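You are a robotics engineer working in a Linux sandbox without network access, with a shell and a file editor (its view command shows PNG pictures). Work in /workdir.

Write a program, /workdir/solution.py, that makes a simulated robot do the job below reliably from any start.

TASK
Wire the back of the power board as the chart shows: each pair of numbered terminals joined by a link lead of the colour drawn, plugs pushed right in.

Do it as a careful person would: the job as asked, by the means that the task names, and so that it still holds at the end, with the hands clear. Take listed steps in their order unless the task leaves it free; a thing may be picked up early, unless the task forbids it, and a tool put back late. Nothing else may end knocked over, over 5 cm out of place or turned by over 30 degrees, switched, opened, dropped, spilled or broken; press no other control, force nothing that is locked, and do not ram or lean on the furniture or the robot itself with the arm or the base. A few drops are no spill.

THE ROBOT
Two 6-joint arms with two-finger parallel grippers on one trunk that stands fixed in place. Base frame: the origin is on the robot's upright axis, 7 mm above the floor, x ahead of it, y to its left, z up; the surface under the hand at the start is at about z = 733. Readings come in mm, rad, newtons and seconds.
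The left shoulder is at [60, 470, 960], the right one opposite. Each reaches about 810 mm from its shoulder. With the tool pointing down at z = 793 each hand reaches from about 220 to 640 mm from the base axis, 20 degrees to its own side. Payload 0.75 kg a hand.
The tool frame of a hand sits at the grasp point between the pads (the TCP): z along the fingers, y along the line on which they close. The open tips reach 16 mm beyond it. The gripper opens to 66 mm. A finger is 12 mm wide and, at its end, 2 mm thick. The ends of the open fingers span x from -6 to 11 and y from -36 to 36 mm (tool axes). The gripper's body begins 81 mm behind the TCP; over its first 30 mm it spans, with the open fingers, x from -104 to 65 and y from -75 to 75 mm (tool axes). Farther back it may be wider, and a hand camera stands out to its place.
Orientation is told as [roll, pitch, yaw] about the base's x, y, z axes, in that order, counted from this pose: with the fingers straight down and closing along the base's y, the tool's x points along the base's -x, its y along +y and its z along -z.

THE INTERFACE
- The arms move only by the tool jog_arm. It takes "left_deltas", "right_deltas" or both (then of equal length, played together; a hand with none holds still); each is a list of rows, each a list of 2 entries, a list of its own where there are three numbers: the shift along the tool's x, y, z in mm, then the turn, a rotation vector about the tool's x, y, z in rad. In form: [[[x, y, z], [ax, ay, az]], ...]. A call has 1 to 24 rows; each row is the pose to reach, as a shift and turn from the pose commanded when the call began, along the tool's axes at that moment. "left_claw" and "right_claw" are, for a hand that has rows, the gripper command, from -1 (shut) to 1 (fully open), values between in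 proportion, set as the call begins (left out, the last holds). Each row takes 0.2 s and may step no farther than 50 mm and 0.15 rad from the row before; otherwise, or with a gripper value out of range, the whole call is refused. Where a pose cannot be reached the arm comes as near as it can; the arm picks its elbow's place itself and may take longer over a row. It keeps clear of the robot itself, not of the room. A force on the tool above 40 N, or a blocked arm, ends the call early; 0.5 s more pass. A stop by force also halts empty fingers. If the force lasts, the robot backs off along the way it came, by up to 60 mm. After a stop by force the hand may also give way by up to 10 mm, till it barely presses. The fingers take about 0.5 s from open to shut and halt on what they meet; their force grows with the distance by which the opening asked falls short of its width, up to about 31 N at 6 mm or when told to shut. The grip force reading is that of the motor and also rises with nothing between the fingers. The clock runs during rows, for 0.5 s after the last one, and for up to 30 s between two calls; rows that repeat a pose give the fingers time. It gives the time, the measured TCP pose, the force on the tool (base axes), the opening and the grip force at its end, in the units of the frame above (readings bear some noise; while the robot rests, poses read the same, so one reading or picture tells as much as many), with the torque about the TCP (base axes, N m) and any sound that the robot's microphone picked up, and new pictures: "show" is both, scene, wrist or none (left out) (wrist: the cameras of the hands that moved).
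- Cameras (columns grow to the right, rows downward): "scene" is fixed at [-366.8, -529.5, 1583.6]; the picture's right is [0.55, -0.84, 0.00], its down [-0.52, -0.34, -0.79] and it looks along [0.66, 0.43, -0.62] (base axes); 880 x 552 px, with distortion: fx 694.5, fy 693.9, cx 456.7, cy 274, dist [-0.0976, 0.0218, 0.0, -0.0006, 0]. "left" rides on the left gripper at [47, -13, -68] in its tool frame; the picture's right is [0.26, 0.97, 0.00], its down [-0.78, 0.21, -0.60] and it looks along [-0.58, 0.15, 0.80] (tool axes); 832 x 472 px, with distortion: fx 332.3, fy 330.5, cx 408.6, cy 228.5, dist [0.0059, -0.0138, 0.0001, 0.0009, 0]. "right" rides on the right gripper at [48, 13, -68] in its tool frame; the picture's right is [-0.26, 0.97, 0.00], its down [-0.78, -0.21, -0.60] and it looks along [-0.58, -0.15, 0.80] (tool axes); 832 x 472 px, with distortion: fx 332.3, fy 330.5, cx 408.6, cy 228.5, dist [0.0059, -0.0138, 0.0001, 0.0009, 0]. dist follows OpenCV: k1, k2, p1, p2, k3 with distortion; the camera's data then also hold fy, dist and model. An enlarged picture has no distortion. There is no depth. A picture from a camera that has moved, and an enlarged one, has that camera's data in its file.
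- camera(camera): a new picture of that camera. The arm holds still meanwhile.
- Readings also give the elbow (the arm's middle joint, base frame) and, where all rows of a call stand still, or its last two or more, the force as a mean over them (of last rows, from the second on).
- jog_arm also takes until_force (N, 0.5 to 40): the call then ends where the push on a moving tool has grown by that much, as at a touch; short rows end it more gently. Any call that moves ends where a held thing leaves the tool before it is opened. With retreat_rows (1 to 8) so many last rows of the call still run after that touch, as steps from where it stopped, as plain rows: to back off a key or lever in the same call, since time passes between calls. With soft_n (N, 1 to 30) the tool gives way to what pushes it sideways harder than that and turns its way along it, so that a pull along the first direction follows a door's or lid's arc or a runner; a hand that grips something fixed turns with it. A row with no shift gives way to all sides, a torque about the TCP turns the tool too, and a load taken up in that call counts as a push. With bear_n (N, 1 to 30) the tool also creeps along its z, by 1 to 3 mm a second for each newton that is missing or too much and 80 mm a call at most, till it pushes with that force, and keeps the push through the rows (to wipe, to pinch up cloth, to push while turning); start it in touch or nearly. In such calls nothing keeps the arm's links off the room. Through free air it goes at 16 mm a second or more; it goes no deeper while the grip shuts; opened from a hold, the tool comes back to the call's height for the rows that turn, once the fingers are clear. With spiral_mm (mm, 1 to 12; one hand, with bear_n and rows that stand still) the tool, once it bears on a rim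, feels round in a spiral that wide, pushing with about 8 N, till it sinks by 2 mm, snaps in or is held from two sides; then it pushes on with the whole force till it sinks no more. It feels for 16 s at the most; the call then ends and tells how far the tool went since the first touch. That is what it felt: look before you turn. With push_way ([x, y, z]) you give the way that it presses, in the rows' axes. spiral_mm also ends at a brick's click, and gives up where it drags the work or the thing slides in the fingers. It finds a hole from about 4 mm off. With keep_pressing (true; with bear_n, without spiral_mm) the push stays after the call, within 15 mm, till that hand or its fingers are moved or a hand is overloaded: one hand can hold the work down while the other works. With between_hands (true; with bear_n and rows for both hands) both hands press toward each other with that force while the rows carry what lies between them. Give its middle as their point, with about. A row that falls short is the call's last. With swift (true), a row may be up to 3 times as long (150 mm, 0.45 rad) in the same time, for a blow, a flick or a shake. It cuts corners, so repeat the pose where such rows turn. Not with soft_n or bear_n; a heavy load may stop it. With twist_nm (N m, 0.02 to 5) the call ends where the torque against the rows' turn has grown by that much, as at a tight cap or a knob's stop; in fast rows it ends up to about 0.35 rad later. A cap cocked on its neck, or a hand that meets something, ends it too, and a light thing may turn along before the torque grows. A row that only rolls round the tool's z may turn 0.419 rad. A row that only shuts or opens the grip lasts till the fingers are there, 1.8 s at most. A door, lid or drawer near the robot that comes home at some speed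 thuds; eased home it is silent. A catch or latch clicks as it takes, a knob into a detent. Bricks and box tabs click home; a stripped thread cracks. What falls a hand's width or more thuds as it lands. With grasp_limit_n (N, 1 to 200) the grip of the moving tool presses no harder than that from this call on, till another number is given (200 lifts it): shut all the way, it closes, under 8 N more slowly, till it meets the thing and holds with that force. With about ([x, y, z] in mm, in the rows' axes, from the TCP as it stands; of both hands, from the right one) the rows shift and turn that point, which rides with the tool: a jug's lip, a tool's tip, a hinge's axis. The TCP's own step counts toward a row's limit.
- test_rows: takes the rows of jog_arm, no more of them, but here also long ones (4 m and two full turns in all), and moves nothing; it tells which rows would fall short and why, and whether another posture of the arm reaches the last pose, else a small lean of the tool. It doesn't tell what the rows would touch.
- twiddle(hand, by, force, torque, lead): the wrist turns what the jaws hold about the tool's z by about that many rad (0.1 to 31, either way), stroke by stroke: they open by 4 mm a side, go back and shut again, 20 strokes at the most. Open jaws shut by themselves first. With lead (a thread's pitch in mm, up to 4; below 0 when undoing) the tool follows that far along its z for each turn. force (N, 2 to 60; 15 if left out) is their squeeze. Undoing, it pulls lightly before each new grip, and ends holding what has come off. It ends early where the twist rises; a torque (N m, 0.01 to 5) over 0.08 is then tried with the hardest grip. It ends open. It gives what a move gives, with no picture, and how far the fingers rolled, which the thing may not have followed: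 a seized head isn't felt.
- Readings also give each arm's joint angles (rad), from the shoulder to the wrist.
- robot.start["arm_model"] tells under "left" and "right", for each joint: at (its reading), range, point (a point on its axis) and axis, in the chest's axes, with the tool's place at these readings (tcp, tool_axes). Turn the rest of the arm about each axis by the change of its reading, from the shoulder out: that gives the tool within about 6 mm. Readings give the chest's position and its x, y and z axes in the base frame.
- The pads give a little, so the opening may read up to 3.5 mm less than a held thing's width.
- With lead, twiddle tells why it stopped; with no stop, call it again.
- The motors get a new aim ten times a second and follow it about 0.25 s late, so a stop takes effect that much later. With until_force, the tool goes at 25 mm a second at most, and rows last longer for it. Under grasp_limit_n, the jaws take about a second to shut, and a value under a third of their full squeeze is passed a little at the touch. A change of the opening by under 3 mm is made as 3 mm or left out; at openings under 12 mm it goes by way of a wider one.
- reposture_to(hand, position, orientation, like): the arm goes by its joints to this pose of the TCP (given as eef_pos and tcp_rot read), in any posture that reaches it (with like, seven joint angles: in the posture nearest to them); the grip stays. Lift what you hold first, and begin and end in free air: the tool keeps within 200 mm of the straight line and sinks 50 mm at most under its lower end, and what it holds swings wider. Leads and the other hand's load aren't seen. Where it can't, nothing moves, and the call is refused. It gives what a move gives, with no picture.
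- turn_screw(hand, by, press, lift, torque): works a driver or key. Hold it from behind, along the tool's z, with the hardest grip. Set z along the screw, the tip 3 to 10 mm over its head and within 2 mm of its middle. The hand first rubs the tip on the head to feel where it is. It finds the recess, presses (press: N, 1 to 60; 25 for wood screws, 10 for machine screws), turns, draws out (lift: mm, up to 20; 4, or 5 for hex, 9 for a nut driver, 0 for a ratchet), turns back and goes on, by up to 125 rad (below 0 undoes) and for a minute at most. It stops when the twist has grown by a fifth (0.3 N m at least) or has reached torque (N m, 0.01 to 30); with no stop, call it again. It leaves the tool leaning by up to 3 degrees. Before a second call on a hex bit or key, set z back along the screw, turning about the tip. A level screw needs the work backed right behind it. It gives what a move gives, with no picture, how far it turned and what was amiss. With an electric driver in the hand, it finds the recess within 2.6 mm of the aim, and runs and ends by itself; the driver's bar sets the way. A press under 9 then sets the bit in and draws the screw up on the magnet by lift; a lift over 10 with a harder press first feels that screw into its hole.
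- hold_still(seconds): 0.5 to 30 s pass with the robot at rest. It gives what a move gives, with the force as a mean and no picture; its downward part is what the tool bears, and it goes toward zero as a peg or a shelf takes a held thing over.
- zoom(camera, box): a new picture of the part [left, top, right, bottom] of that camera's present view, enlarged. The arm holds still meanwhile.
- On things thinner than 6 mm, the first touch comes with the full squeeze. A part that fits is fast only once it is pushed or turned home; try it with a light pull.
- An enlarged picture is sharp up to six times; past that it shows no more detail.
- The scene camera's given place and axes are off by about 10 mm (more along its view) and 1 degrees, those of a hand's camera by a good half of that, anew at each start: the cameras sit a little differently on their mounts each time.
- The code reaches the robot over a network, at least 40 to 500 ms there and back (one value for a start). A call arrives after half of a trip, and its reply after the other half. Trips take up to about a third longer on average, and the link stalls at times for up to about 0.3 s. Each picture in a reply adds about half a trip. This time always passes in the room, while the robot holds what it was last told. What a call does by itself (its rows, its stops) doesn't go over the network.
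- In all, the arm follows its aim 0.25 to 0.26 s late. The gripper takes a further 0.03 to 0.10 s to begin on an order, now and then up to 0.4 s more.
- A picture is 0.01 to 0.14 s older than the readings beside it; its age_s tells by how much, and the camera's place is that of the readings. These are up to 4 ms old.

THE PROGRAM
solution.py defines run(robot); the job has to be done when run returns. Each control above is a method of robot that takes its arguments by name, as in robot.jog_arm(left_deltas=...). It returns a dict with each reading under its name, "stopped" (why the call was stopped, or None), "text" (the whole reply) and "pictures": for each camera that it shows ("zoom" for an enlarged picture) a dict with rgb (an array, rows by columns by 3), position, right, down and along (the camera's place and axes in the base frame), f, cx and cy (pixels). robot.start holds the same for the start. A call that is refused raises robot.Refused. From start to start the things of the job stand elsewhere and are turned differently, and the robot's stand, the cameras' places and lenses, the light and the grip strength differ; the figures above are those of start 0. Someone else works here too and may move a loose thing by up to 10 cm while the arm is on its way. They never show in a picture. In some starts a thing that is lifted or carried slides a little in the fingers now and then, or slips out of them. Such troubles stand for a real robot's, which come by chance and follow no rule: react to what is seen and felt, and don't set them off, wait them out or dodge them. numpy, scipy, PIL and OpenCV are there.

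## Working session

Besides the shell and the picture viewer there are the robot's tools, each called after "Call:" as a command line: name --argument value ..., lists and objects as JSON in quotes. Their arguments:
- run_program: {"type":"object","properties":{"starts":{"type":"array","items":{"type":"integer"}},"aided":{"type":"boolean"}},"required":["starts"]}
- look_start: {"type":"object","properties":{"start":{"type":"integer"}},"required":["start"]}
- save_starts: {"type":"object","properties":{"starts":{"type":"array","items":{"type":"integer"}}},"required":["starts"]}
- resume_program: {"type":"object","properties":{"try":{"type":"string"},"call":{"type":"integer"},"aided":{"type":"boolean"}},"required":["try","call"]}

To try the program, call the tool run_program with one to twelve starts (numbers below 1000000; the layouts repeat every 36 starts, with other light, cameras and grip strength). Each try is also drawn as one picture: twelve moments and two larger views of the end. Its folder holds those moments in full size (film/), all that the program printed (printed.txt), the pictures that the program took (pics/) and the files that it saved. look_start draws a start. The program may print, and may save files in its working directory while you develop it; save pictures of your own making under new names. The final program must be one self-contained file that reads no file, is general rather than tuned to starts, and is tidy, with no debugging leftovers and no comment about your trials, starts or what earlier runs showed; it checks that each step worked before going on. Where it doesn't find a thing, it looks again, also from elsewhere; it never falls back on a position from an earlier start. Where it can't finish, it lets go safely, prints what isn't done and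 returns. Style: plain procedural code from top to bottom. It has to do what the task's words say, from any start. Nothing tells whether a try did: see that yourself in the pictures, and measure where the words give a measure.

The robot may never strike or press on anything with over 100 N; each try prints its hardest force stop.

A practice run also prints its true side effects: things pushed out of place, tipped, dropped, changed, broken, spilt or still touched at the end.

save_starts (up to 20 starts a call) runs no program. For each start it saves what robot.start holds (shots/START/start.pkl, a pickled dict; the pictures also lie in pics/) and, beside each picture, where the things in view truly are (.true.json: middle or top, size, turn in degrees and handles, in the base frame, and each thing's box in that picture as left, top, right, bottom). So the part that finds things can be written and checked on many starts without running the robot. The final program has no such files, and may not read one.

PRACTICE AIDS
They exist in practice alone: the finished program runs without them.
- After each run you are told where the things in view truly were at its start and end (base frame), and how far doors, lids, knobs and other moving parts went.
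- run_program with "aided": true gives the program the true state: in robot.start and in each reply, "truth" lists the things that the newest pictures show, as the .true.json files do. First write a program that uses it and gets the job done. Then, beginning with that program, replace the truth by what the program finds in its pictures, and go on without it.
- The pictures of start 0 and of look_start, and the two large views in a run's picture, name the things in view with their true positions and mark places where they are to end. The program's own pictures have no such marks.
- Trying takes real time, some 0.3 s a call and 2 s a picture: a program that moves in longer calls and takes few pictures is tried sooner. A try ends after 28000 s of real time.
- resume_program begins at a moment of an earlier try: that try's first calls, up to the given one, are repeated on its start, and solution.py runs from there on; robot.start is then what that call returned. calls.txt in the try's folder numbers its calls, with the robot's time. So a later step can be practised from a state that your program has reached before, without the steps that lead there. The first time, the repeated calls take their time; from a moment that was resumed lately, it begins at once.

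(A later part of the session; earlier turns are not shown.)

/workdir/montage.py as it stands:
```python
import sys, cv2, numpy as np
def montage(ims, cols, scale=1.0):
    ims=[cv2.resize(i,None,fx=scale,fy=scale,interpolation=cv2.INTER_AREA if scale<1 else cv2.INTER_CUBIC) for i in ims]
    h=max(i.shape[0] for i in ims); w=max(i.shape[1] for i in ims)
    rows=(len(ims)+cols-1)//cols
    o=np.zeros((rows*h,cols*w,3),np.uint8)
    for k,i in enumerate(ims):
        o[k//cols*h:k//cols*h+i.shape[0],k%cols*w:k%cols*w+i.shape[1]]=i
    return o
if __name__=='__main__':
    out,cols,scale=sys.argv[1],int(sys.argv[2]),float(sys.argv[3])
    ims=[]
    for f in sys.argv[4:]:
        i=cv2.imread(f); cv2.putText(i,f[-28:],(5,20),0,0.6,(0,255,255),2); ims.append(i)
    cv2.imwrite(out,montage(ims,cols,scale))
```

```bash
cd /workdir; cat > st.py <<'E'
import json,pickle,numpy as np
for s in range(36):
    T={}
    for c in ('scene','left','right'):
        for t in json.load(open(f'shots/{s}/pics/000_{c}.true.json'))['things']:
            T[(t['name'],tuple(t['centre']))]=t
    st=pickle.load(open(f'shots/{s}/start.pkl','rb'))
    print(s,'f',[round(st['pictures'][c]['f']) for c in ('scene','left','right')],[st['pictures'][c]['rgb'].shape[:2] for c in ('scene','left')],'L',np.round(st['left_eef_pos']),'R',np.round(st['right_eef_pos']), set(k[0] for k in T if 'link' not in k[0]))
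    if s<8: print('   ',' '.join(f"{k[0][0]}({t['centre'][0]:.0f},{t['centre'][1]:.0f},{t['centre'][2]:.0f},{t.get('yaw'):.0f})" for k,t in T.items() if 'plug' in k[0]), set(tuple(t['size']) for k,t in T.items() if 'plug' in k[0]))
E
python3 st.py
```

```text
0 f [694, 332, 332] [(552, 880), (472, 832)] L [ 308.  173. 1076.] R [348. -52. 972.] set()
    y(480,590,738,77) y(414,558,738,66) g(234,435,750,93) g(296,390,750,107) r(264,373,750,84) r(256,343,750,92) b(252,312,750,113) b(266,233,750,85) y(360,-471,738,54) y(341,-497,738,54) {(10.0, 10.0, 50.0)}
1 f [694, 332, 332] [(552, 880), (472, 832)] L [ 365.  284. 1060.] R [ 287.  -28. 1050.] set()
    y(652,546,735,67) y(639,516,735,67) g(363,466,747,99) g(367,435,747,95) r(390,425,747,95) r(396,355,747,110) b(379,329,747,100) b(400,241,747,121) y(505,-420,735,94) y(531,-487,735,93) {(10.0, 10.0, 49.0)}
2 f [575, 332, 332] [(552, 880), (472, 832)] L [ 339.   98. 1038.] R [ 344. -236. 1046.] set()
    y(528,388,740,55) y(510,361,740,55) g(495,221,751,36) g(442,251,751,74) r(453,197,752,35) r(459,83,752,158) b(438,151,751,57) b(435,121,751,86) y(519,-595,740,64) y(446,-623,740,50) {(9.0, 9.0, 47.0)}
3 f [658, 332, 332] [(552, 880), (472, 832)] L [ 364.  203. 1008.] R [ 334. -111.  980.] set()
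    y(545,600,746,67) y(531,588,746,66) g(344,421,757,94) g(312,407,757,101) r(294,328,757,137) r(325,320,757,98) b(354,282,757,97) b(383,239,757,120) y(608,-467,746,83) y(578,-526,746,88) {(10.0, 10.0, 48.0)}
4 f [633, 332, 332] [(552, 880), (472, 832)] L [342.  85. 974.] R [ 259. -129. 1091.] set()
    y(669,462,741,44) y(613,361,741,103) g(327,238,752,113) g(344,269,752,85) r(347,230,752,90) r(368,206,752,67) b(400,172,752,99) b(400,138,752,68) y(389,-654,741,114) y(467,-690,741,86) {(9.0, 9.0, 47.0)}
5 f [694, 332, 332] [(552, 880), (472, 832)] L [ 396.  347. 1034.] R [ 341.  -89. 1038.] set()
    y(369,613,753,69) y(358,583,753,70) g(316,430,765,138) g(338,428,764,123) r(330,395,765,76) r(371,353,764,58) b(350,305,765,96) b(364,234,765,153) y(475,-424,753,129) y(495,-449,753,128) {(9.0, 9.0, 47.0)}
6 f [493, 332, 332] [(552, 880), (472, 832)] L [ 344.   77. 1028.] R [ 311. -167. 1046.] set()
    y(548,451,747,86) y(618,398,747,70) g(377,333,759,131) g(333,326,759,35) r(346,267,759,90) r(377,234,759,84) b(330,230,759,65) b(363,154,759,153) y(284,-537,747,84) y(283,-580,747,99) {(10.0, 10.0, 50.0)}
7 f [694, 332, 332] [(552, 880), (472, 832)] L [348.  50. 973.] R [ 303. -181. 1071.] set()
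    y(534,454,741,52) y(514,429,741,52) g(390,265,752,128) g(361,237,752,84) r(398,201,752,64) r(399,164,752,98) b(332,147,752,41) b(376,96,752,112) y(599,-590,741,91) y(600,-622,741,91) {(9.0, 9.0, 46.0)}
8 f [694, 332, 332] [(552, 880), (472, 832)] L [ 307.  176. 1102.] R [ 330. -125. 1050.] set()
9 f [666, 332, 332] [(552, 880), (472, 832)] L [ 259.  130. 1104.] R [ 307. -176. 1083.] set()
10 f [517, 332, 332] [(552, 880), (472, 832)] L [ 380.  228. 1039.] R [ 277.  -80. 1052.] set()
11 f [547, 332, 332] [(552, 880), (472, 832)] L [ 261.  125. 1076.] R [ 324. -139. 1003.] set()
12 f [694, 332, 332] [(552, 880), (472, 832)] L [ 434.  376. 1028.] R [ 344.  -70. 1003.] set()
13 f [469, 332, 332] [(552, 880), (472, 832)] L [ 367.  198. 1007.] R [ 336. -104. 1030.] set()
14 f [502, 332, 332] [(552, 880), (472, 832)] L [ 278.   78. 1053.] R [ 353. -222. 1073.] set()
15 f [601, 332, 332] [(552, 880), (472, 832)] L [ 316.  157. 1045.] R [ 316. -158. 1064.] set()
16 f [694, 332, 332] [(552, 880), (472, 832)] L [ 369.  193. 1016.] R [ 334. -112. 1003.] set()
17 f [694, 332, 332] [(552, 880), (472, 832)] L [ 341.   89. 1036.] R [ 357. -268. 1084.] set()
18 f [694, 332, 332] [(552, 880), (472, 832)] L [384. 160. 969.] R [ 310. -168. 1049.] set()
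19 f [694, 332, 332] [(552, 880), (472, 832)] L [ 326.  137. 1048.] R [ 273.  -95. 1064.] set()
20 f [638, 332, 332] [(552, 880), (472, 832)] L [345.  70. 969.] R [ 291. -201. 1098.] set()
21 f [694, 332, 332] [(552, 880), (472, 832)] L [ 284.   49. 1052.] R [ 309. -170. 1067.] set()
22 f [694, 332, 332] [(552, 880), (472, 832)] L [ 318.  155. 1068.] R [ 267. -110. 1068.] set()
23 f [599, 332, 332] [(552, 880), (472, 832)] L [ 376.  180. 1009.] R [ 331. -122. 1015.] set()
24 f [604, 332, 332] [(552, 880), (472, 832)] L [ 313.  163. 1103.] R [ 346.  -68. 1011.] set()
25 f [594, 332, 332] [(552, 880), (472, 832)] L [ 347.   60. 1003.] R [ 418. -327. 1018.] set()
26 f [694, 332, 332] [(552, 880), (472, 832)] L [ 312.  166. 1042.] R [ 344.  -74. 1010.] set()
27 f [694, 332, 332] [(552, 880), (472, 832)] L [336. 108. 984.] R [ 349. -228. 1072.] set()
28 f [592, 332, 332] [(552, 880), (472, 832)] L [333. 117. 977.] R [ 403. -218. 1003.] set()
29 f [655, 332, 332] [(552, 880), (472, 832)] L [ 345.   71. 1020.] R [ 362. -206. 1036.] set()
30 f [694, 332, 332] [(552, 880), (472, 832)] L [ 315.  161. 1063.] R [ 366. -199. 1038.] set()
31 f [694, 332, 332] [(552, 880), (472, 832)] L [349.  46. 982.] R [ 411. -322. 1061.] set()
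32 f [694, 332, 332] [(552, 880), (472, 832)] L [337. 103. 973.] R [ 366. -199. 1001.] set()
33 f [413, 332, 332] [(552, 880), (472, 832)] L [ 343.   77. 1035.] R [ 376. -259. 1073.] set()
34 f [624, 332, 332] [(552, 880), (472, 832)] L [ 332.  118. 1012.] R [ 387. -153.  982.] set()
35 f [680, 332, 332] [(552, 880), (472, 832)] L [380. 171. 978.] R [ 331. -121. 1016.] set()
```

```bash
cd /workdir; cat > st2.py <<'E'
import json,pickle,numpy as np,cv2
from montage import montage
ims=[]
col={'y':(0,200,255),'r':(0,0,255),'g':(0,160,0),'b':(0,0,0)}
for s in range(36):
    T={}
    for c in ('scene','left','right'):
        for t in json.load(open(f'shots/{s}/pics/000_{c}.true.json'))['things']:
            T[(t['name'],tuple(t['centre']))]=t
    im=np.full((200,420,3),235,np.uint8)
    P=lambda x,y:(int((800-y)*0.26),int((850-x)*0.26))
    for k,t in T.items():
        if 'plug' in k[0]:
            a=np.radians(t['yaw']-90); d=np.array([np.cos(a),np.sin(a)])*25; c=np.array(t['centre'][:2])
            cv2.line(im,P(*(c-d)),P(*(c+d)),col[k[0][0]],2)
        else:
            cv2.polylines(im,[np.array([P(*p[:2]) for p in t['corners']])],True,col[k[0][0]],1)
    cv2.circle(im,P(60,470),4,(255,0,0),-1);cv2.circle(im,P(60,-470),4,(255,0,0),-1)
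    cv2.putText(im,str(s),(3,15),0,.5,(0,0,0)); cv2.rectangle(im,(0,0),(419,199),(0,0,0))
    ims.append(im)
cv2.imwrite('tmp/lay.png',montage(ims,4))
E
python3 st2.py; python3 montage.py tmp/m1.png 2 1 shots/{1,2,4}/pics/000_{left,right}.png
```

```text
(no output)
```

View /workdir/tmp/lay.png

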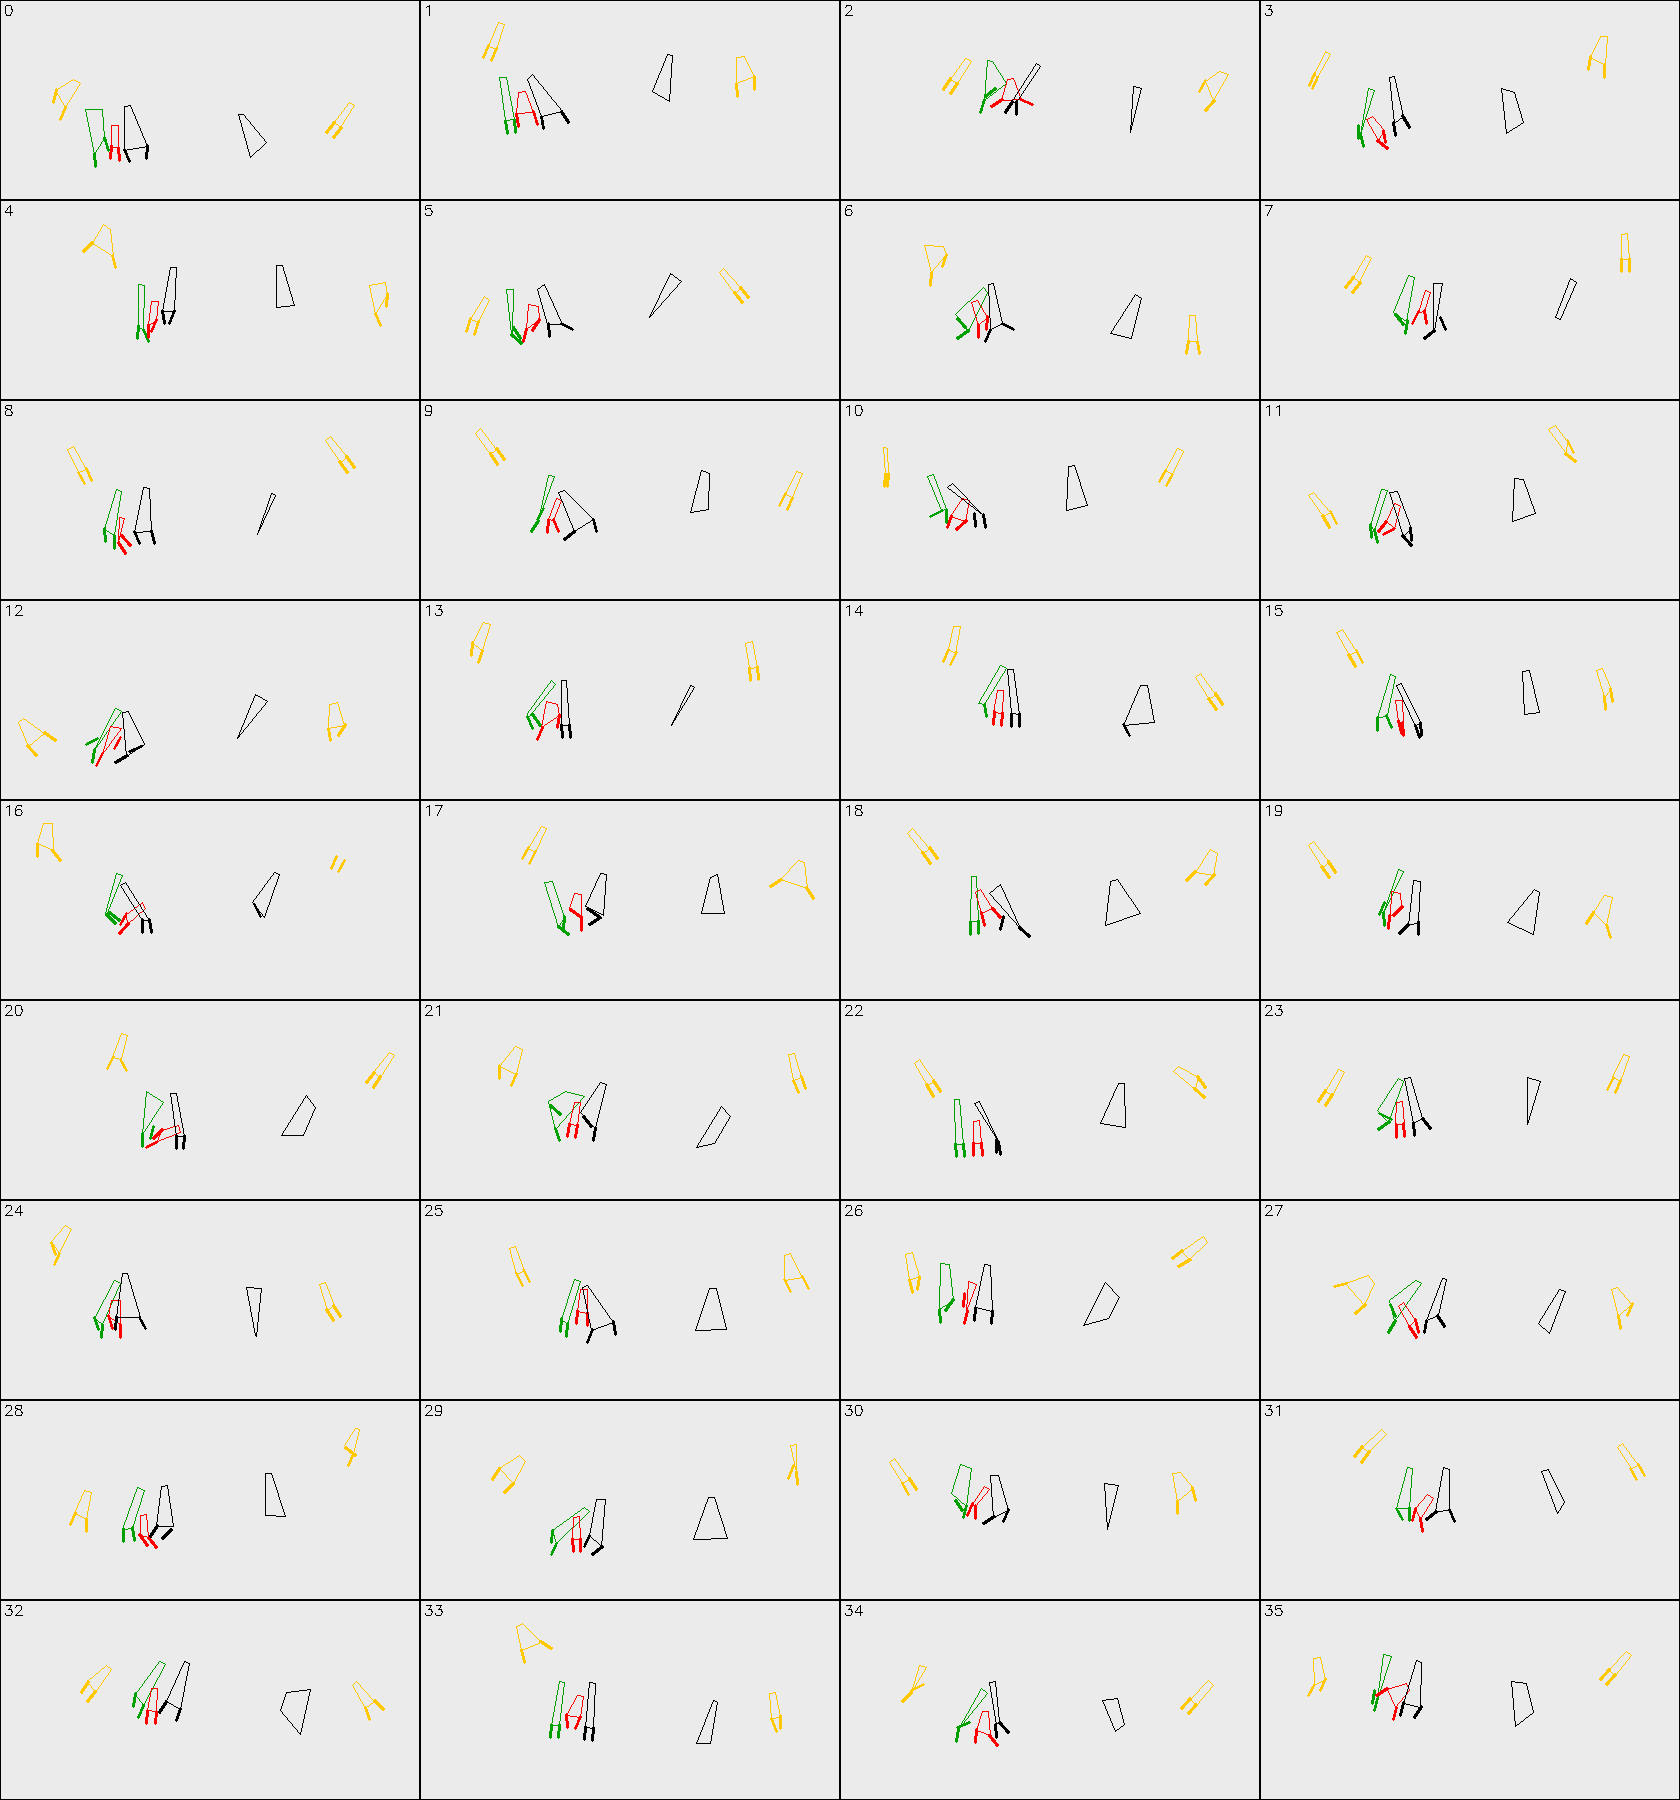

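View /workdir/tmp/m1.png

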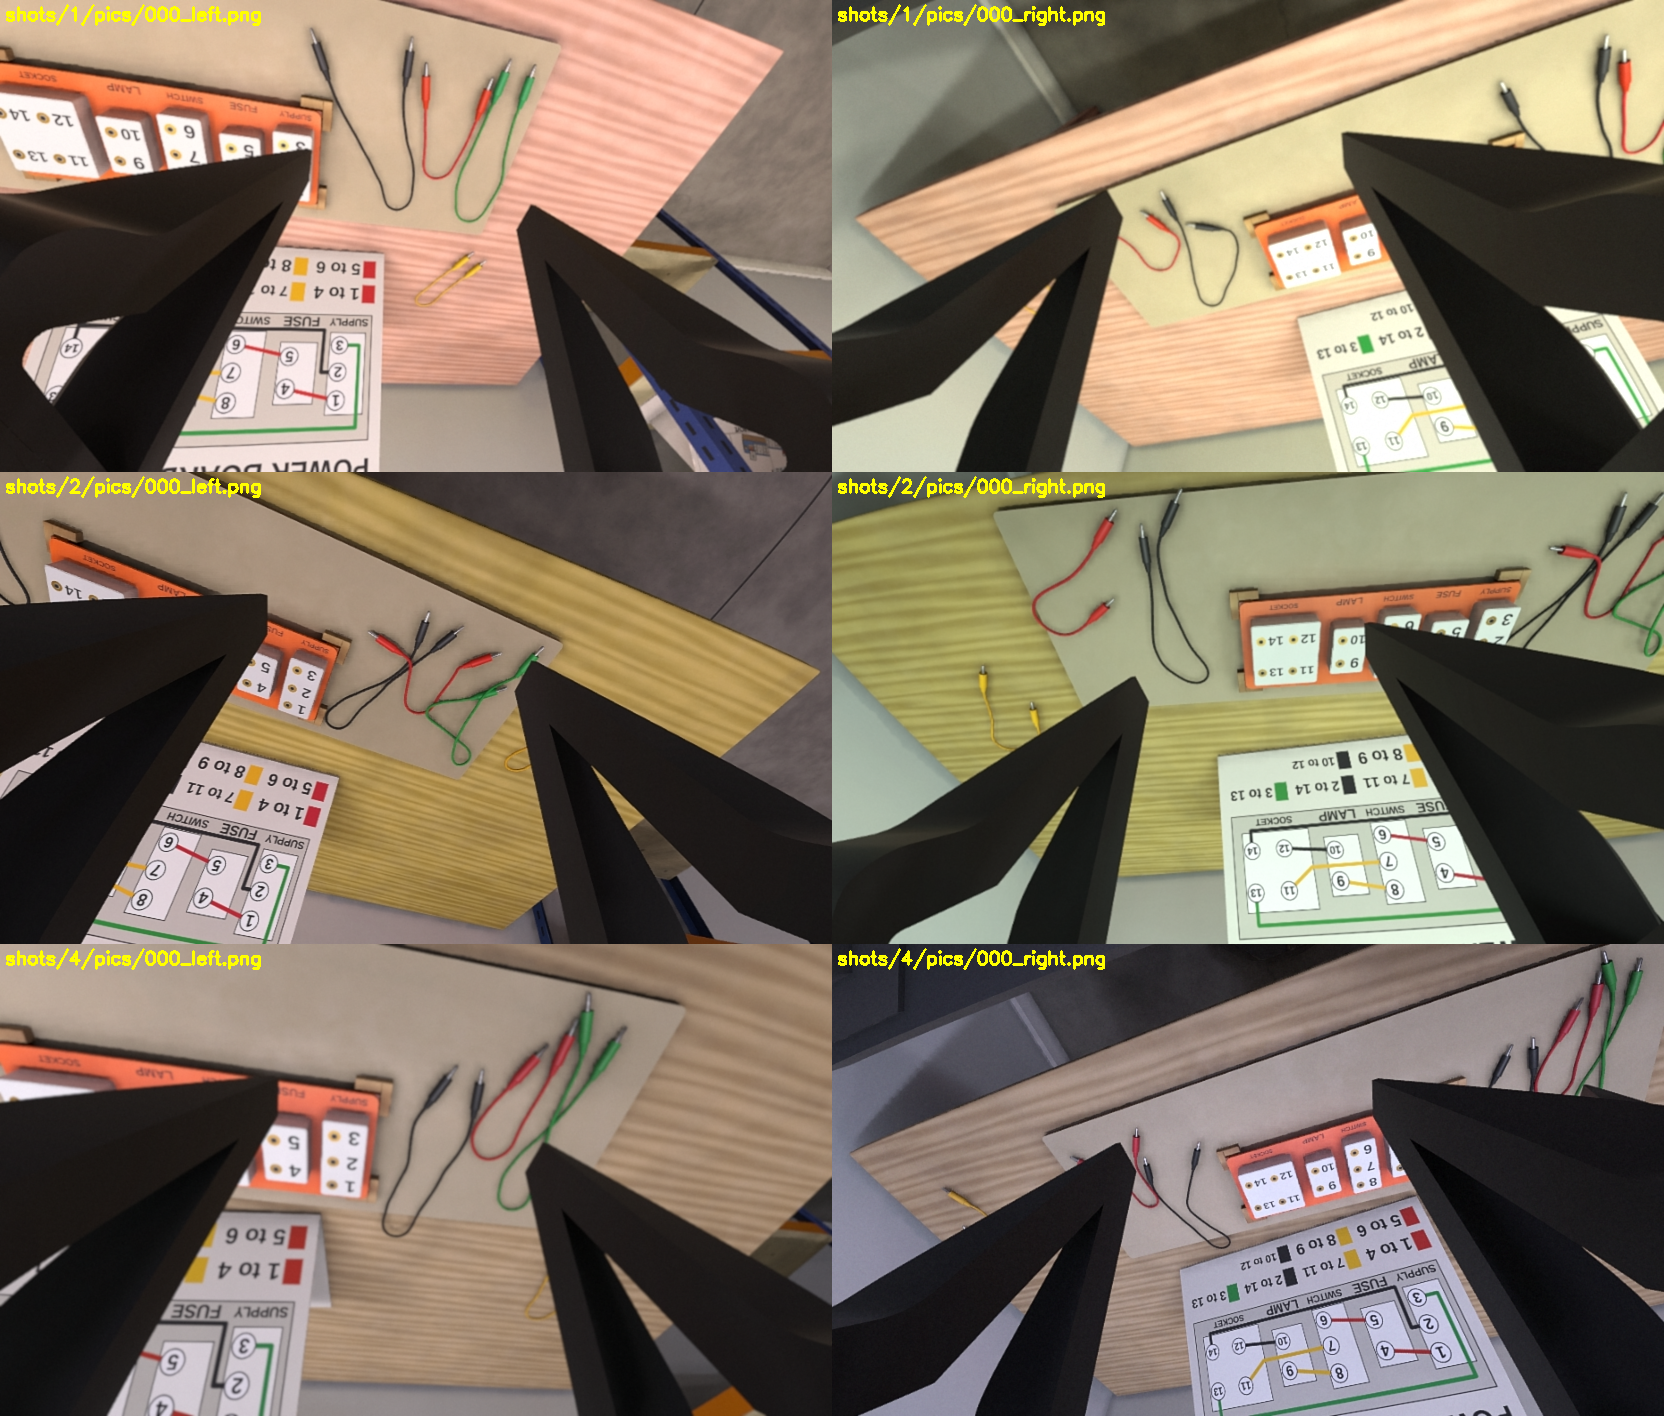

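```bash
cd /workdir; mkdir -p dev; cat > dev/lib0.py <<'E'
import numpy as np, cv2, pickle, time
from scipy.spatial.transform import Rotation as Rot
R0=np.diag([-1.,1,-1])
S={}
def rv(v): return Rot.from_rotvec(v).as_matrix()
def logR(R): return Rot.from_matrix(R).as_rotvec()
def pose(h):
    r=S['r']; return np.array(r[h+'_eef_pos'],float), Rot.from_euler('xyz',r[h+'_tcp_rot']).as_matrix()@R0
def ori(yaw=0,pitch=0,roll=0):
    return Rot.from_euler('xyz',np.radians([roll,pitch,yaw])).as_matrix()@R0
LOG=[]
def note(r,tag=''):
    if h_ok(r): S['r']=r
    LOG.append((tag,{k:(v if k!='pictures' else {c:{a:b for a,b in p.items() if a!='rgb'} for c,p in v.items()}) for k,v in r.items()}))
    return r
def h_ok(r): return 'left_eef_pos' in r and 'right_eef_pos' in r
def jog(h,rows,claw=None,**kw):
    a={h+'_deltas':[[list(map(float,a)),list(map(float,b))] for a,b in rows]}
    if claw is not None: a[h+'_claw']=claw
    r=S['robot'].jog_arm(**a,**kw)
    if not h_ok(r): r={**S['r'],**r}
    note(r,'jog')
    if r['stopped']: print('STOP',r['stopped'])
    return r
def rel(h,d,w=(0,0,0),step=40,astep=0.13,hold=0,**kw):
    p,R=pose(h); d=R.T@np.array(d,float); w=R.T@np.array(w,float)
    n=max(1,int(np.ceil(max(np.linalg.norm(d)/step,np.linalg.norm(w)/astep))))
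    return jog(h,[(d*k/n,w*k/n) for k in list(range(1,n+1))+[n]*hold],**kw)
def goto(h,p1,R1,it=1,**kw):
    for i in range(it):
        p,R=pose(h)
        r=rel(h,np.array(p1)-p,logR(R1@R.T),**kw)
    p,R=pose(h)
    print('goto',h,np.round(p1,1),'err',np.round(p-p1,1),np.round(np.degrees(logR(R@R1.T)),1),'F',r[h+'_wrist_force'],'t',r['time'])
    return r
def shot(c,box=None,tag=''):
    r=S['robot'].camera(camera=c) if box is None else S['robot'].zoom(camera=c,box=[int(b) for b in box])
    note(r,'shot '+tag)
    return list(r['pictures'].values())[0]
def claw(h,v,**kw):
    return jog(h,[((0,0,0),(0,0,0))]*3,claw=v,**kw)
def proj(pic,P):
    d=np.atleast_2d(P)-pic['position']; z=d@pic['along']
    return np.stack([pic['f']*(d@pic['right'])/z+pic['cx'],pic['f']*(d@pic['down'])/z+pic['cy']],1)
def begin(robot):
    S['robot']=robot; note(robot.start,'start')
def end():
    pickle.dump(LOG,open('log.pkl','wb'))
def truth(name=''):
    return [t for t in (S['r'].get('truth') or []) if name in t['name']]
E
cat > dev/e1.py <<'E'
def run(robot):
    begin(robot); t0=time.time()
    print(type(robot.start['truth']), str(robot.start['truth'])[:600])
    print([a for a in dir(robot) if not a.startswith('_')])
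    r=goto('right',(330,-330,950),ori(0,0),it=2); print(r['text']); print(time.time()-t0)
    r=goto('left',(330,60,900),ori(0,20),it=2); print(time.time()-t0)
    r=robot.camera(camera='left'); print(r['text'], r.keys()); print(time.time()-t0)
    r=robot.zoom(camera='left',box=[200,50,600,250]); print(r['text'], r.keys(), {k:(v if k!='rgb' else v.shape) for k,v in r['pictures']['zoom'].items()}); print(time.time()-t0)
    shot('left',[0,0,832,472])
    shot('left',[300,0,500,200])
    shot('scene')
    goto('left',(266,233,800),ori(0,0),it=2)
    shot('left'); shot('left',[300,0,600,170])
    claw('left',-1); shot('left')
    print(S['r']['text'])
    r=robot.test_rows(left_deltas=[[[-400,-300,0],[0,0,0]]]); print(r['text'])
    print(time.time()-t0)
    end()
E
cat dev/lib0.py dev/e1.py > solution.py
```

```text
(no output)
```

Call:
run_program --starts '[0]' --aided true

```text
start 0: the program ran to its end; ended at 10 s after 16 calls; force stops 0; side effects: none; picture: runs/003_start0/film.png
truly, at the start (base frame, mm): yellow link lead middle [507.0, 532.0, 735.0]; yellow link plug middle [480.0, 590.0, 738.0], turned 77.0 degrees; yellow link plug middle [414.0, 558.0, 738.0], turned 66.0 degrees; green link lead middle [372.0, 432.0, 747.0]; green link plug middle [234.0, 435.0, 750.0], turned 93.0 degrees; green link plug middle [296.0, 390.0, 750.0], turned 107.0 degrees; red link lead middle [331.0, 358.0, 747.0]; red link plug middle [264.0, 373.0, 750.0], turned 84.0 degrees; red link plug middle [256.0, 343.0, 750.0], turned 92.0 degrees; black link lead middle [369.0, 294.0, 747.0]; black link plug middle [252.0, 312.0, 750.0], turned 113.0 degrees; black link plug middle [266.0, 233.0, 750.0], turned 85.0 degrees; yellow link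 lead middle [414.0, -530.0, 735.0]; yellow link plug middle [360.0, -471.0, 738.0], turned 54.0 degrees; yellow link plug middle [341.0, -497.0, 738.0], turned 54.0 degrees; black link lead middle [342.0, -163.0, 747.0]
truly, at the end (base frame, mm): yellow link lead middle [507.0, 532.0, 735.0]; yellow link plug middle [480.0, 590.0, 738.0], turned 77.0 degrees; yellow link plug middle [414.0, 558.0, 738.0], turned 66.0 degrees; green link lead middle [372.0, 432.0, 747.0]; green link plug middle [234.0, 435.0, 750.0], turned 93.0 degrees; green link plug middle [296.0, 390.0, 750.0], turned 107.0 degrees; red link lead middle [331.0, 358.0, 747.0]; red link plug middle [264.0, 373.0, 750.0], turned 84.0 degrees; red link plug middle [256.0, 343.0, 750.0], turned 92.0 degrees; black link lead middle [369.0, 294.0, 747.0]; black link plug middle [252.0, 312.0, 750.0], turned 113.0 degrees; black link plug middle [266.0, 233.0, 750.0], turned 85.0 degrees; yellow link lead middle [414.0, -530.0, 735.0]; yellow link plug middle [360.0, -471.0, 738.0], turned 54.0 degrees; yellow link plug middle [341.0, -497.0, 738.0], turned 54.0 degrees; black link lead middle [342.0, -163.0, 747.0]
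] t 2.7
time: 2.7
left_eef_pos: [308.4, 173.3, 1075.7]
left_tcp_rot: [0.012, 0.009, -0.002]
left_wrist_force: [0.4, -0.3, 0.6]
left_moment: [0.06, -0.01, 0.02]
left_gripper_width: 66.0
left_grip_force: 0.0
left_joint angles: [0.874, 0.105, 0.0, 1.388, 0.0, 1.665, 0.871]
left_elbow: [118.0, 399.9, 1252.0]
right_eef_pos: [329.3, -330.6, 948.1]
right_tcp_rot: [0.005, 0.005, 0.002]
right_wrist_force: [5.0, 2.0, 0.7]
right_moment: [-0.09, 0.09, 0.02]
right_gripper_width: 66.0
right_grip_force: 0.1
right_joint angles: [0.475, -0.106, 0.0, 2.077, 0.007, 1.175, 0.469]
right_elbow: [84.1, -457.8, 1265.2]
right joints allow a turn about the tool's z of: [2.443, -3.491]
chest position: [0.1, -0.2, 960.0]
chest axes: [[1.0, 0.0, 0.0], [0.0, 1.0, 0.0], [0.0, 0.0, 1.0]]
1.872042179107666
goto left [330  60 900] err [-0.1 -0.6  1.1] [-0.   0.1  0.1] F [-2.7, 3.3, 0.9] t 5.3
3.627011299133301
taken dict_keys(['stopped', 'text', 'taken', 'truth', 'pictures'])
4.875584125518799
2.08 times; it has an f, cx and cy of its own dict_keys(['stopped', 'text', '2.08 times; it has an f, cx and cy of its own', 'truth', 'pictures']) {'position': array([308.2,  46.6, 980. ]), 'right': array([-0.2419,  0.9664,  0.0866]), 'down': array([0.9336, 0.2074, 0.2925]), 'along': array([ 0.2647,  0.1515, -0.9524]), 'f': 689.8, 'cx': 434.9, 'cy': 401.2, 'age_s': 0.104, 'rgb': (474, 832, 3)}
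5.702901124954224
goto left [266 233 800] err [ 0.  -0.2 -1. ] [-0.3 -0.1 -0.1] F [2.9, -3.3, -4.6] t 8.3
time: 10.1
left_eef_pos: [265.9, 234.6, 799.0]
left_tcp_rot: [0.0, -0.002, -0.004]
left_wrist_force: [2.1, -3.7, -4.3]
left_mean force: [2.69, -3.13, -3.84]
left_moment: [-0.13, -0.12, -0.01]
left_gripper_width: 0.0
left_grip_force: 24.2
left_joint angles: [0.853, 0.243, 0.0, 2.244, -0.002, 0.653, 0.85]
left_elbow: [144.9, 372.1, 1237.0]
right_eef_pos: [329.1, -330.6, 947.8]
right_tcp_rot: [0.005, 0.005, 0.002]
right_wrist_force: [4.7, 2.4, -0.4]
right_mean force: [4.85, 2.87, 0.07]
right_moment: [-0.12, 0.11, 0.01]
right_gripper_width: 66.0
right_grip_force: 0.0
right_joint angles: [0.475, -0.106, 0.0, 2.079, 0.007, 1.173, 0.469]
right_elbow: [84.1, -457.8, 1265.2]
left joints allow a turn about the tool's z of: [3.84, -2.094]
chest position: [0.1, -0.2, 960.0]
chest axes: [[1.0, 0.0, 0.0], [0.0, 1.0, 0.0], [0.0, 0.0, 1.0]]
left hand would fall short: row 1 (row 1: joint 2 at its end (1 is at the shoulder); short by 207.0 mm and 0.0 rad; no clear posture reaches the last pose from here)
13.774090766906738
```

```bash
cd /workdir; ls runs/003_start0 runs/003_start0/*/; head -c 1500 runs/003_start0/printed.txt; cat runs/003_start0/calls.txt | cut -c1-150; python3 montage.py tmp/m1.png 2 1 runs/003_start0/pics/*.png
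```

```text
runs/003_start0:
calls.txt
film
film.png
log.pkl
pics
printed.txt
solution.py

runs/003_start0/film/:
00_0s.png
01_0s.png
02_5s.png
03_5s.png
04_5s.png
05_5s.png
06_6s.png
07_6s.png
08_6s.png
09_6s.png
10_10s.png
11_10s.png

runs/003_start0/pics/:
000_left.json
000_left.png
000_right.json
000_right.png
000_scene.json
000_scene.png
006_left.json
006_left.png
007_zoom.json
007_zoom.png
008_zoom.json
008_zoom.png
009_zoom.json
009_zoom.png
010_scene.json
010_scene.png
013_left.json
013_left.png
014_zoom.json
014_zoom.png
016_left.json
016_left.png
<class 'list'> [{'name': 'yellow link lead', 'centre': [507.0, 532.0, 735.0], 'corners': [[435.0, 549.0, 738.0], [527.0, 492.0, 735.0], [544.0, 519.0, 735.0], [502.0, 585.0, 738.0]], 'top_z': 738.0}, {'name': 'yellow link plug', 'centre': [480.0, 590.0, 738.0], 'size': [10.0, 10.0, 50.0], 'yaw': 77.0, 'tilt': 90, 'foot_top_z': [733.0, 744.0]}, {'name': 'yellow link plug', 'centre': [414.0, 558.0, 738.0], 'size': [10.0, 10.0, 50.0], 'yaw': 66.0, 'tilt': 90, 'foot_top_z': [733.0, 743.0]}, {'name': 'green link lead', 'centre': [372.0, 432.0, 747.0], 'corners': [[257.0, 436.0, 750.0], [318.0, 397.0, 750.0], [429
['Refused', 'start']
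goto right [ 330 -330  950] err [-0.7 -0.6 -1.9] [0.3 0.3 0.1] F [5.0, 2.0, 0.7] t 2.7
time: 2.7
left_eef_pos: [308.4, 173.3, 1075.7]
left_tcp_rot: [0.012, 0.009, -0.002]
left_wrist_force: [0.4, -0.3, 0.6]
left_moment: [0.06, -0.01, 0.02]
left_gripper_width: 66.0
left_grip_force: 0.0
left_joint angles: [0.874, 0.105, 0.0, 1.388, 0.0, 1.665, 0.871]
left_elbow: [118.0, 399.9, 1252.0]
right_eef_pos: [329.3, -330.6, 948.1]
right_tcp_rot: [0.005, 0.005, 0.002]
right_wrist_force: [5.0, 2.0, 0.7]
right_moment: [-0.09, 0.09, 0.02]
right_gripper_width: 66.0
right_grip_force: 0.1
right_joint angles: [0.475, -0.106, 0.0, 2.077, 0.007, 1.175, 0.469]
right_elbow: [84.1, -457.8, 1265.2]
right joints allow a turn about the tool's z of: [2.443, -3.491]
chest position: [0.1, -0.2, 960.0]
chest axes: [[1.0, 0.0, 0.0], [0.0, 1.0, 0.0], [0.0, 0.0, 1.0]]
1.8720421791076661 2.0 s jog_arm
2 2.7 s jog_arm
3 4.5 s jog_arm
4 5.3 s jog_arm
5 5.3 s camera
6 5.4 s zoom
7 5.5 s zoom
8 5.7 s zoom
9 5.8 s camera
10 7.6 s jog_arm
11 8.3 s jog_arm
12 8.4 s camera
13 8.5 s zoom
14 10.1 s jog_arm
15 10.2 s camera
16 10.3 s test_rows
```

View /workdir/tmp/m1.png

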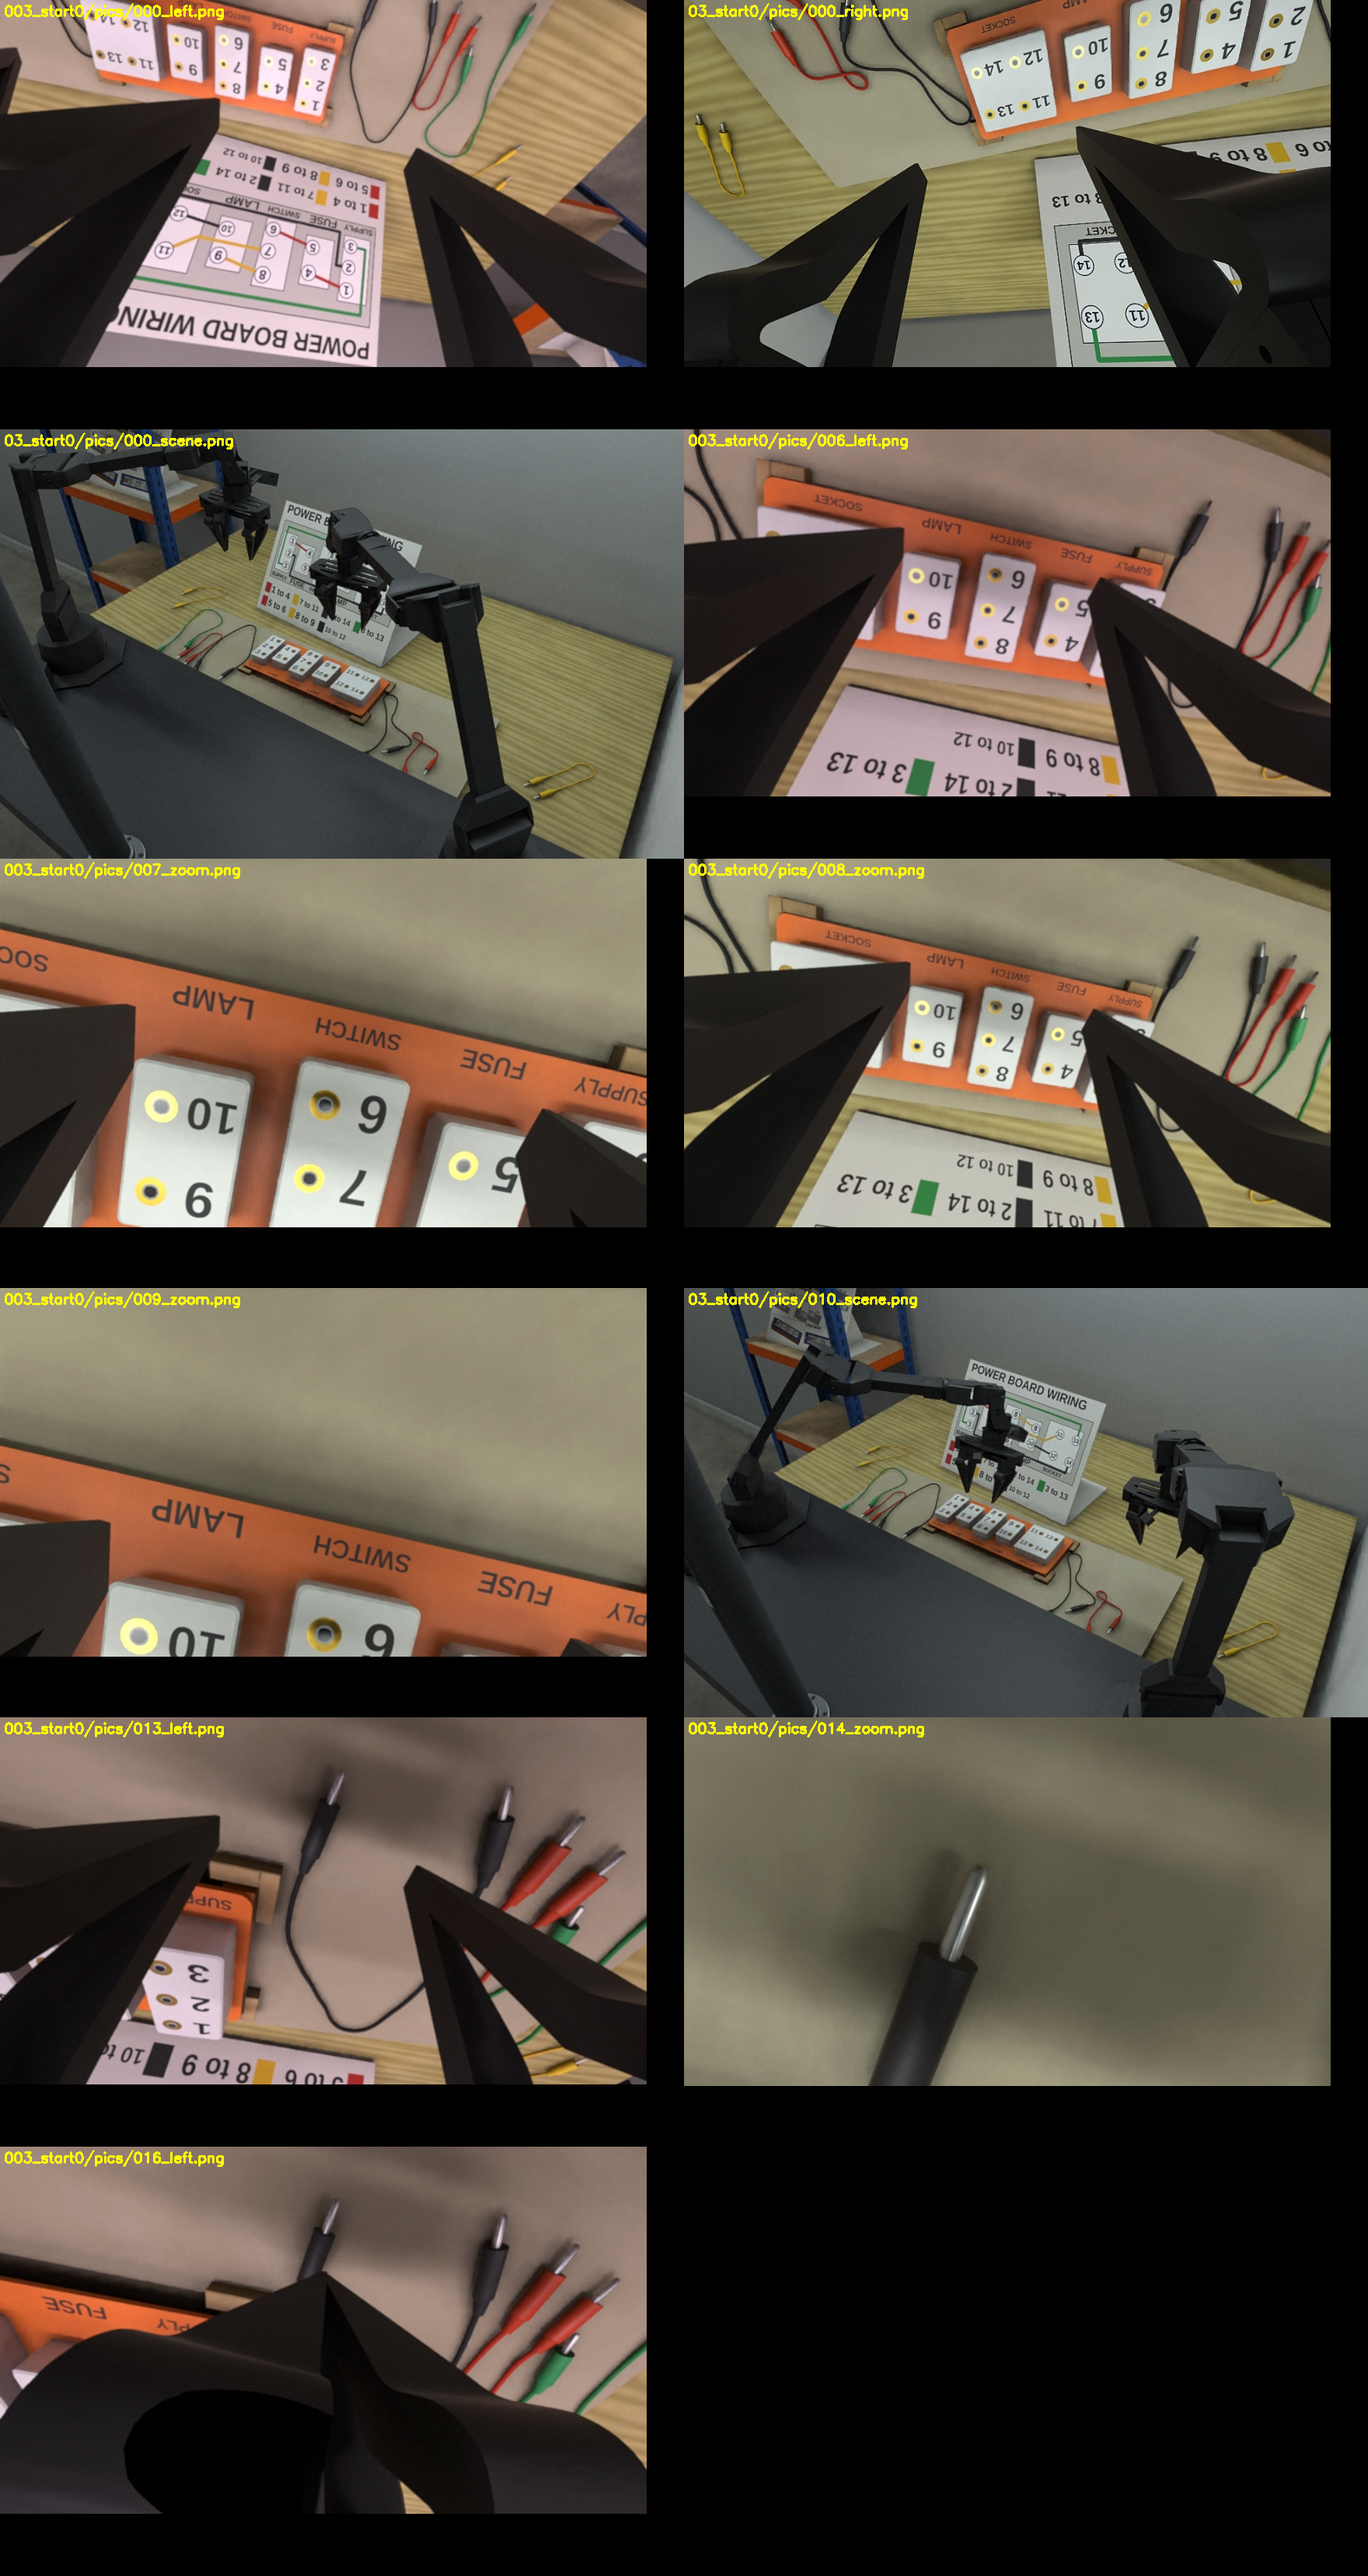

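```bash
cd /workdir; cat >> dev/lib0.py <<'E'
def tp(name,h=None):
    for t in truth(name+' link plug'):
        print('   ',name,t['centre'],'yaw',t.get('yaw'),'tilt',t.get('tilt'),t.get('foot_top_z'), '' if h is None else np.round(pose(h)[1].T@(np.array(t['centre'])-pose(h)[0]),1))
def szoom(P,half=60):
    u=proj(S['robot'].start['pictures']['scene'],P)[0]
    return shot('scene',[max(0,u[0]-half*1.6),max(0,u[1]-half),min(880,u[0]+half*1.6),min(552,u[1]+half)])
E
cat > dev/e2.py <<'E'
def run(robot):
    begin(robot); t0=time.time()
    shot('scene'); tp('black')
    goto('right',(330,-330,950),ori(0,0))
    h='left'
    goto(h,(400,241,850),ori(31,0),claw=-0.1)
    goto(h,(400,241,790),ori(31,0),it=2)
    shot(h); szoom((400,241,760))
    r=rel(h,(0,0,-45),until_force=8,step=10); print(r[h+'_eef_pos'],r[h+'_wrist_force'],r['time'])
    shot(h); szoom((400,241,760),30)
    rel(h,(0,0,1.5))
    r=claw(h,-1); print(r[h+'_gripper_width'],r[h+'_grip_force'],r[h+'_eef_pos'])
    shot(h); tp('black',h)
    rel(h,(0,0,80)); shot(h); tp('black',h); szoom((400,241,820),60)
    rel(h,(-50,0,300)); shot('scene'); tp('black',h)
    rel(h,(0,0,60)); 
    for i in range(4):
        robot.hold_still(seconds=0.7); shot('scene'); tp('black',h)
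    print(time.time()-t0,S['r']['time'])
    end()
E
cat dev/lib0.py dev/e2.py > solution.py; cat > mp.py <<'E'
import sys,glob,cv2,os
from montage import montage
# usage: mp.py run cols scale [idx list]
d=sorted(glob.glob(f'runs/{sys.argv[1]}*'))[0]
fs=[f for f in sorted(glob.glob(d+'/pics/*.png'),key=lambda f:int(os.path.basename(f).split('_')[0])) if not os.path.basename(f).startswith('000')]
if len(sys.argv)>4:
    sel=[]
    for a in sys.argv[4:]:
        lo,hi=(a.split('-')+[a])[:2]; sel+=[f for f in fs if int(lo)<=int(os.path.basename(f).split('_')[0])<=int(hi)]
    fs=sel
ims=[]
for f in fs:
    i=cv2.imread(f); i=cv2.resize(i,(832,int(i.shape[0]*832/i.shape[1])))[:520]; cv2.putText(i,os.path.basename(f)[:-4],(5,30),0,1,(0,255,255),2); ims.append(i)
cv2.imwrite('tmp/m.png',montage(ims,int(sys.argv[2]),float(sys.argv[3])))
print(d,len(fs))
E
```

```text
(no output)
```

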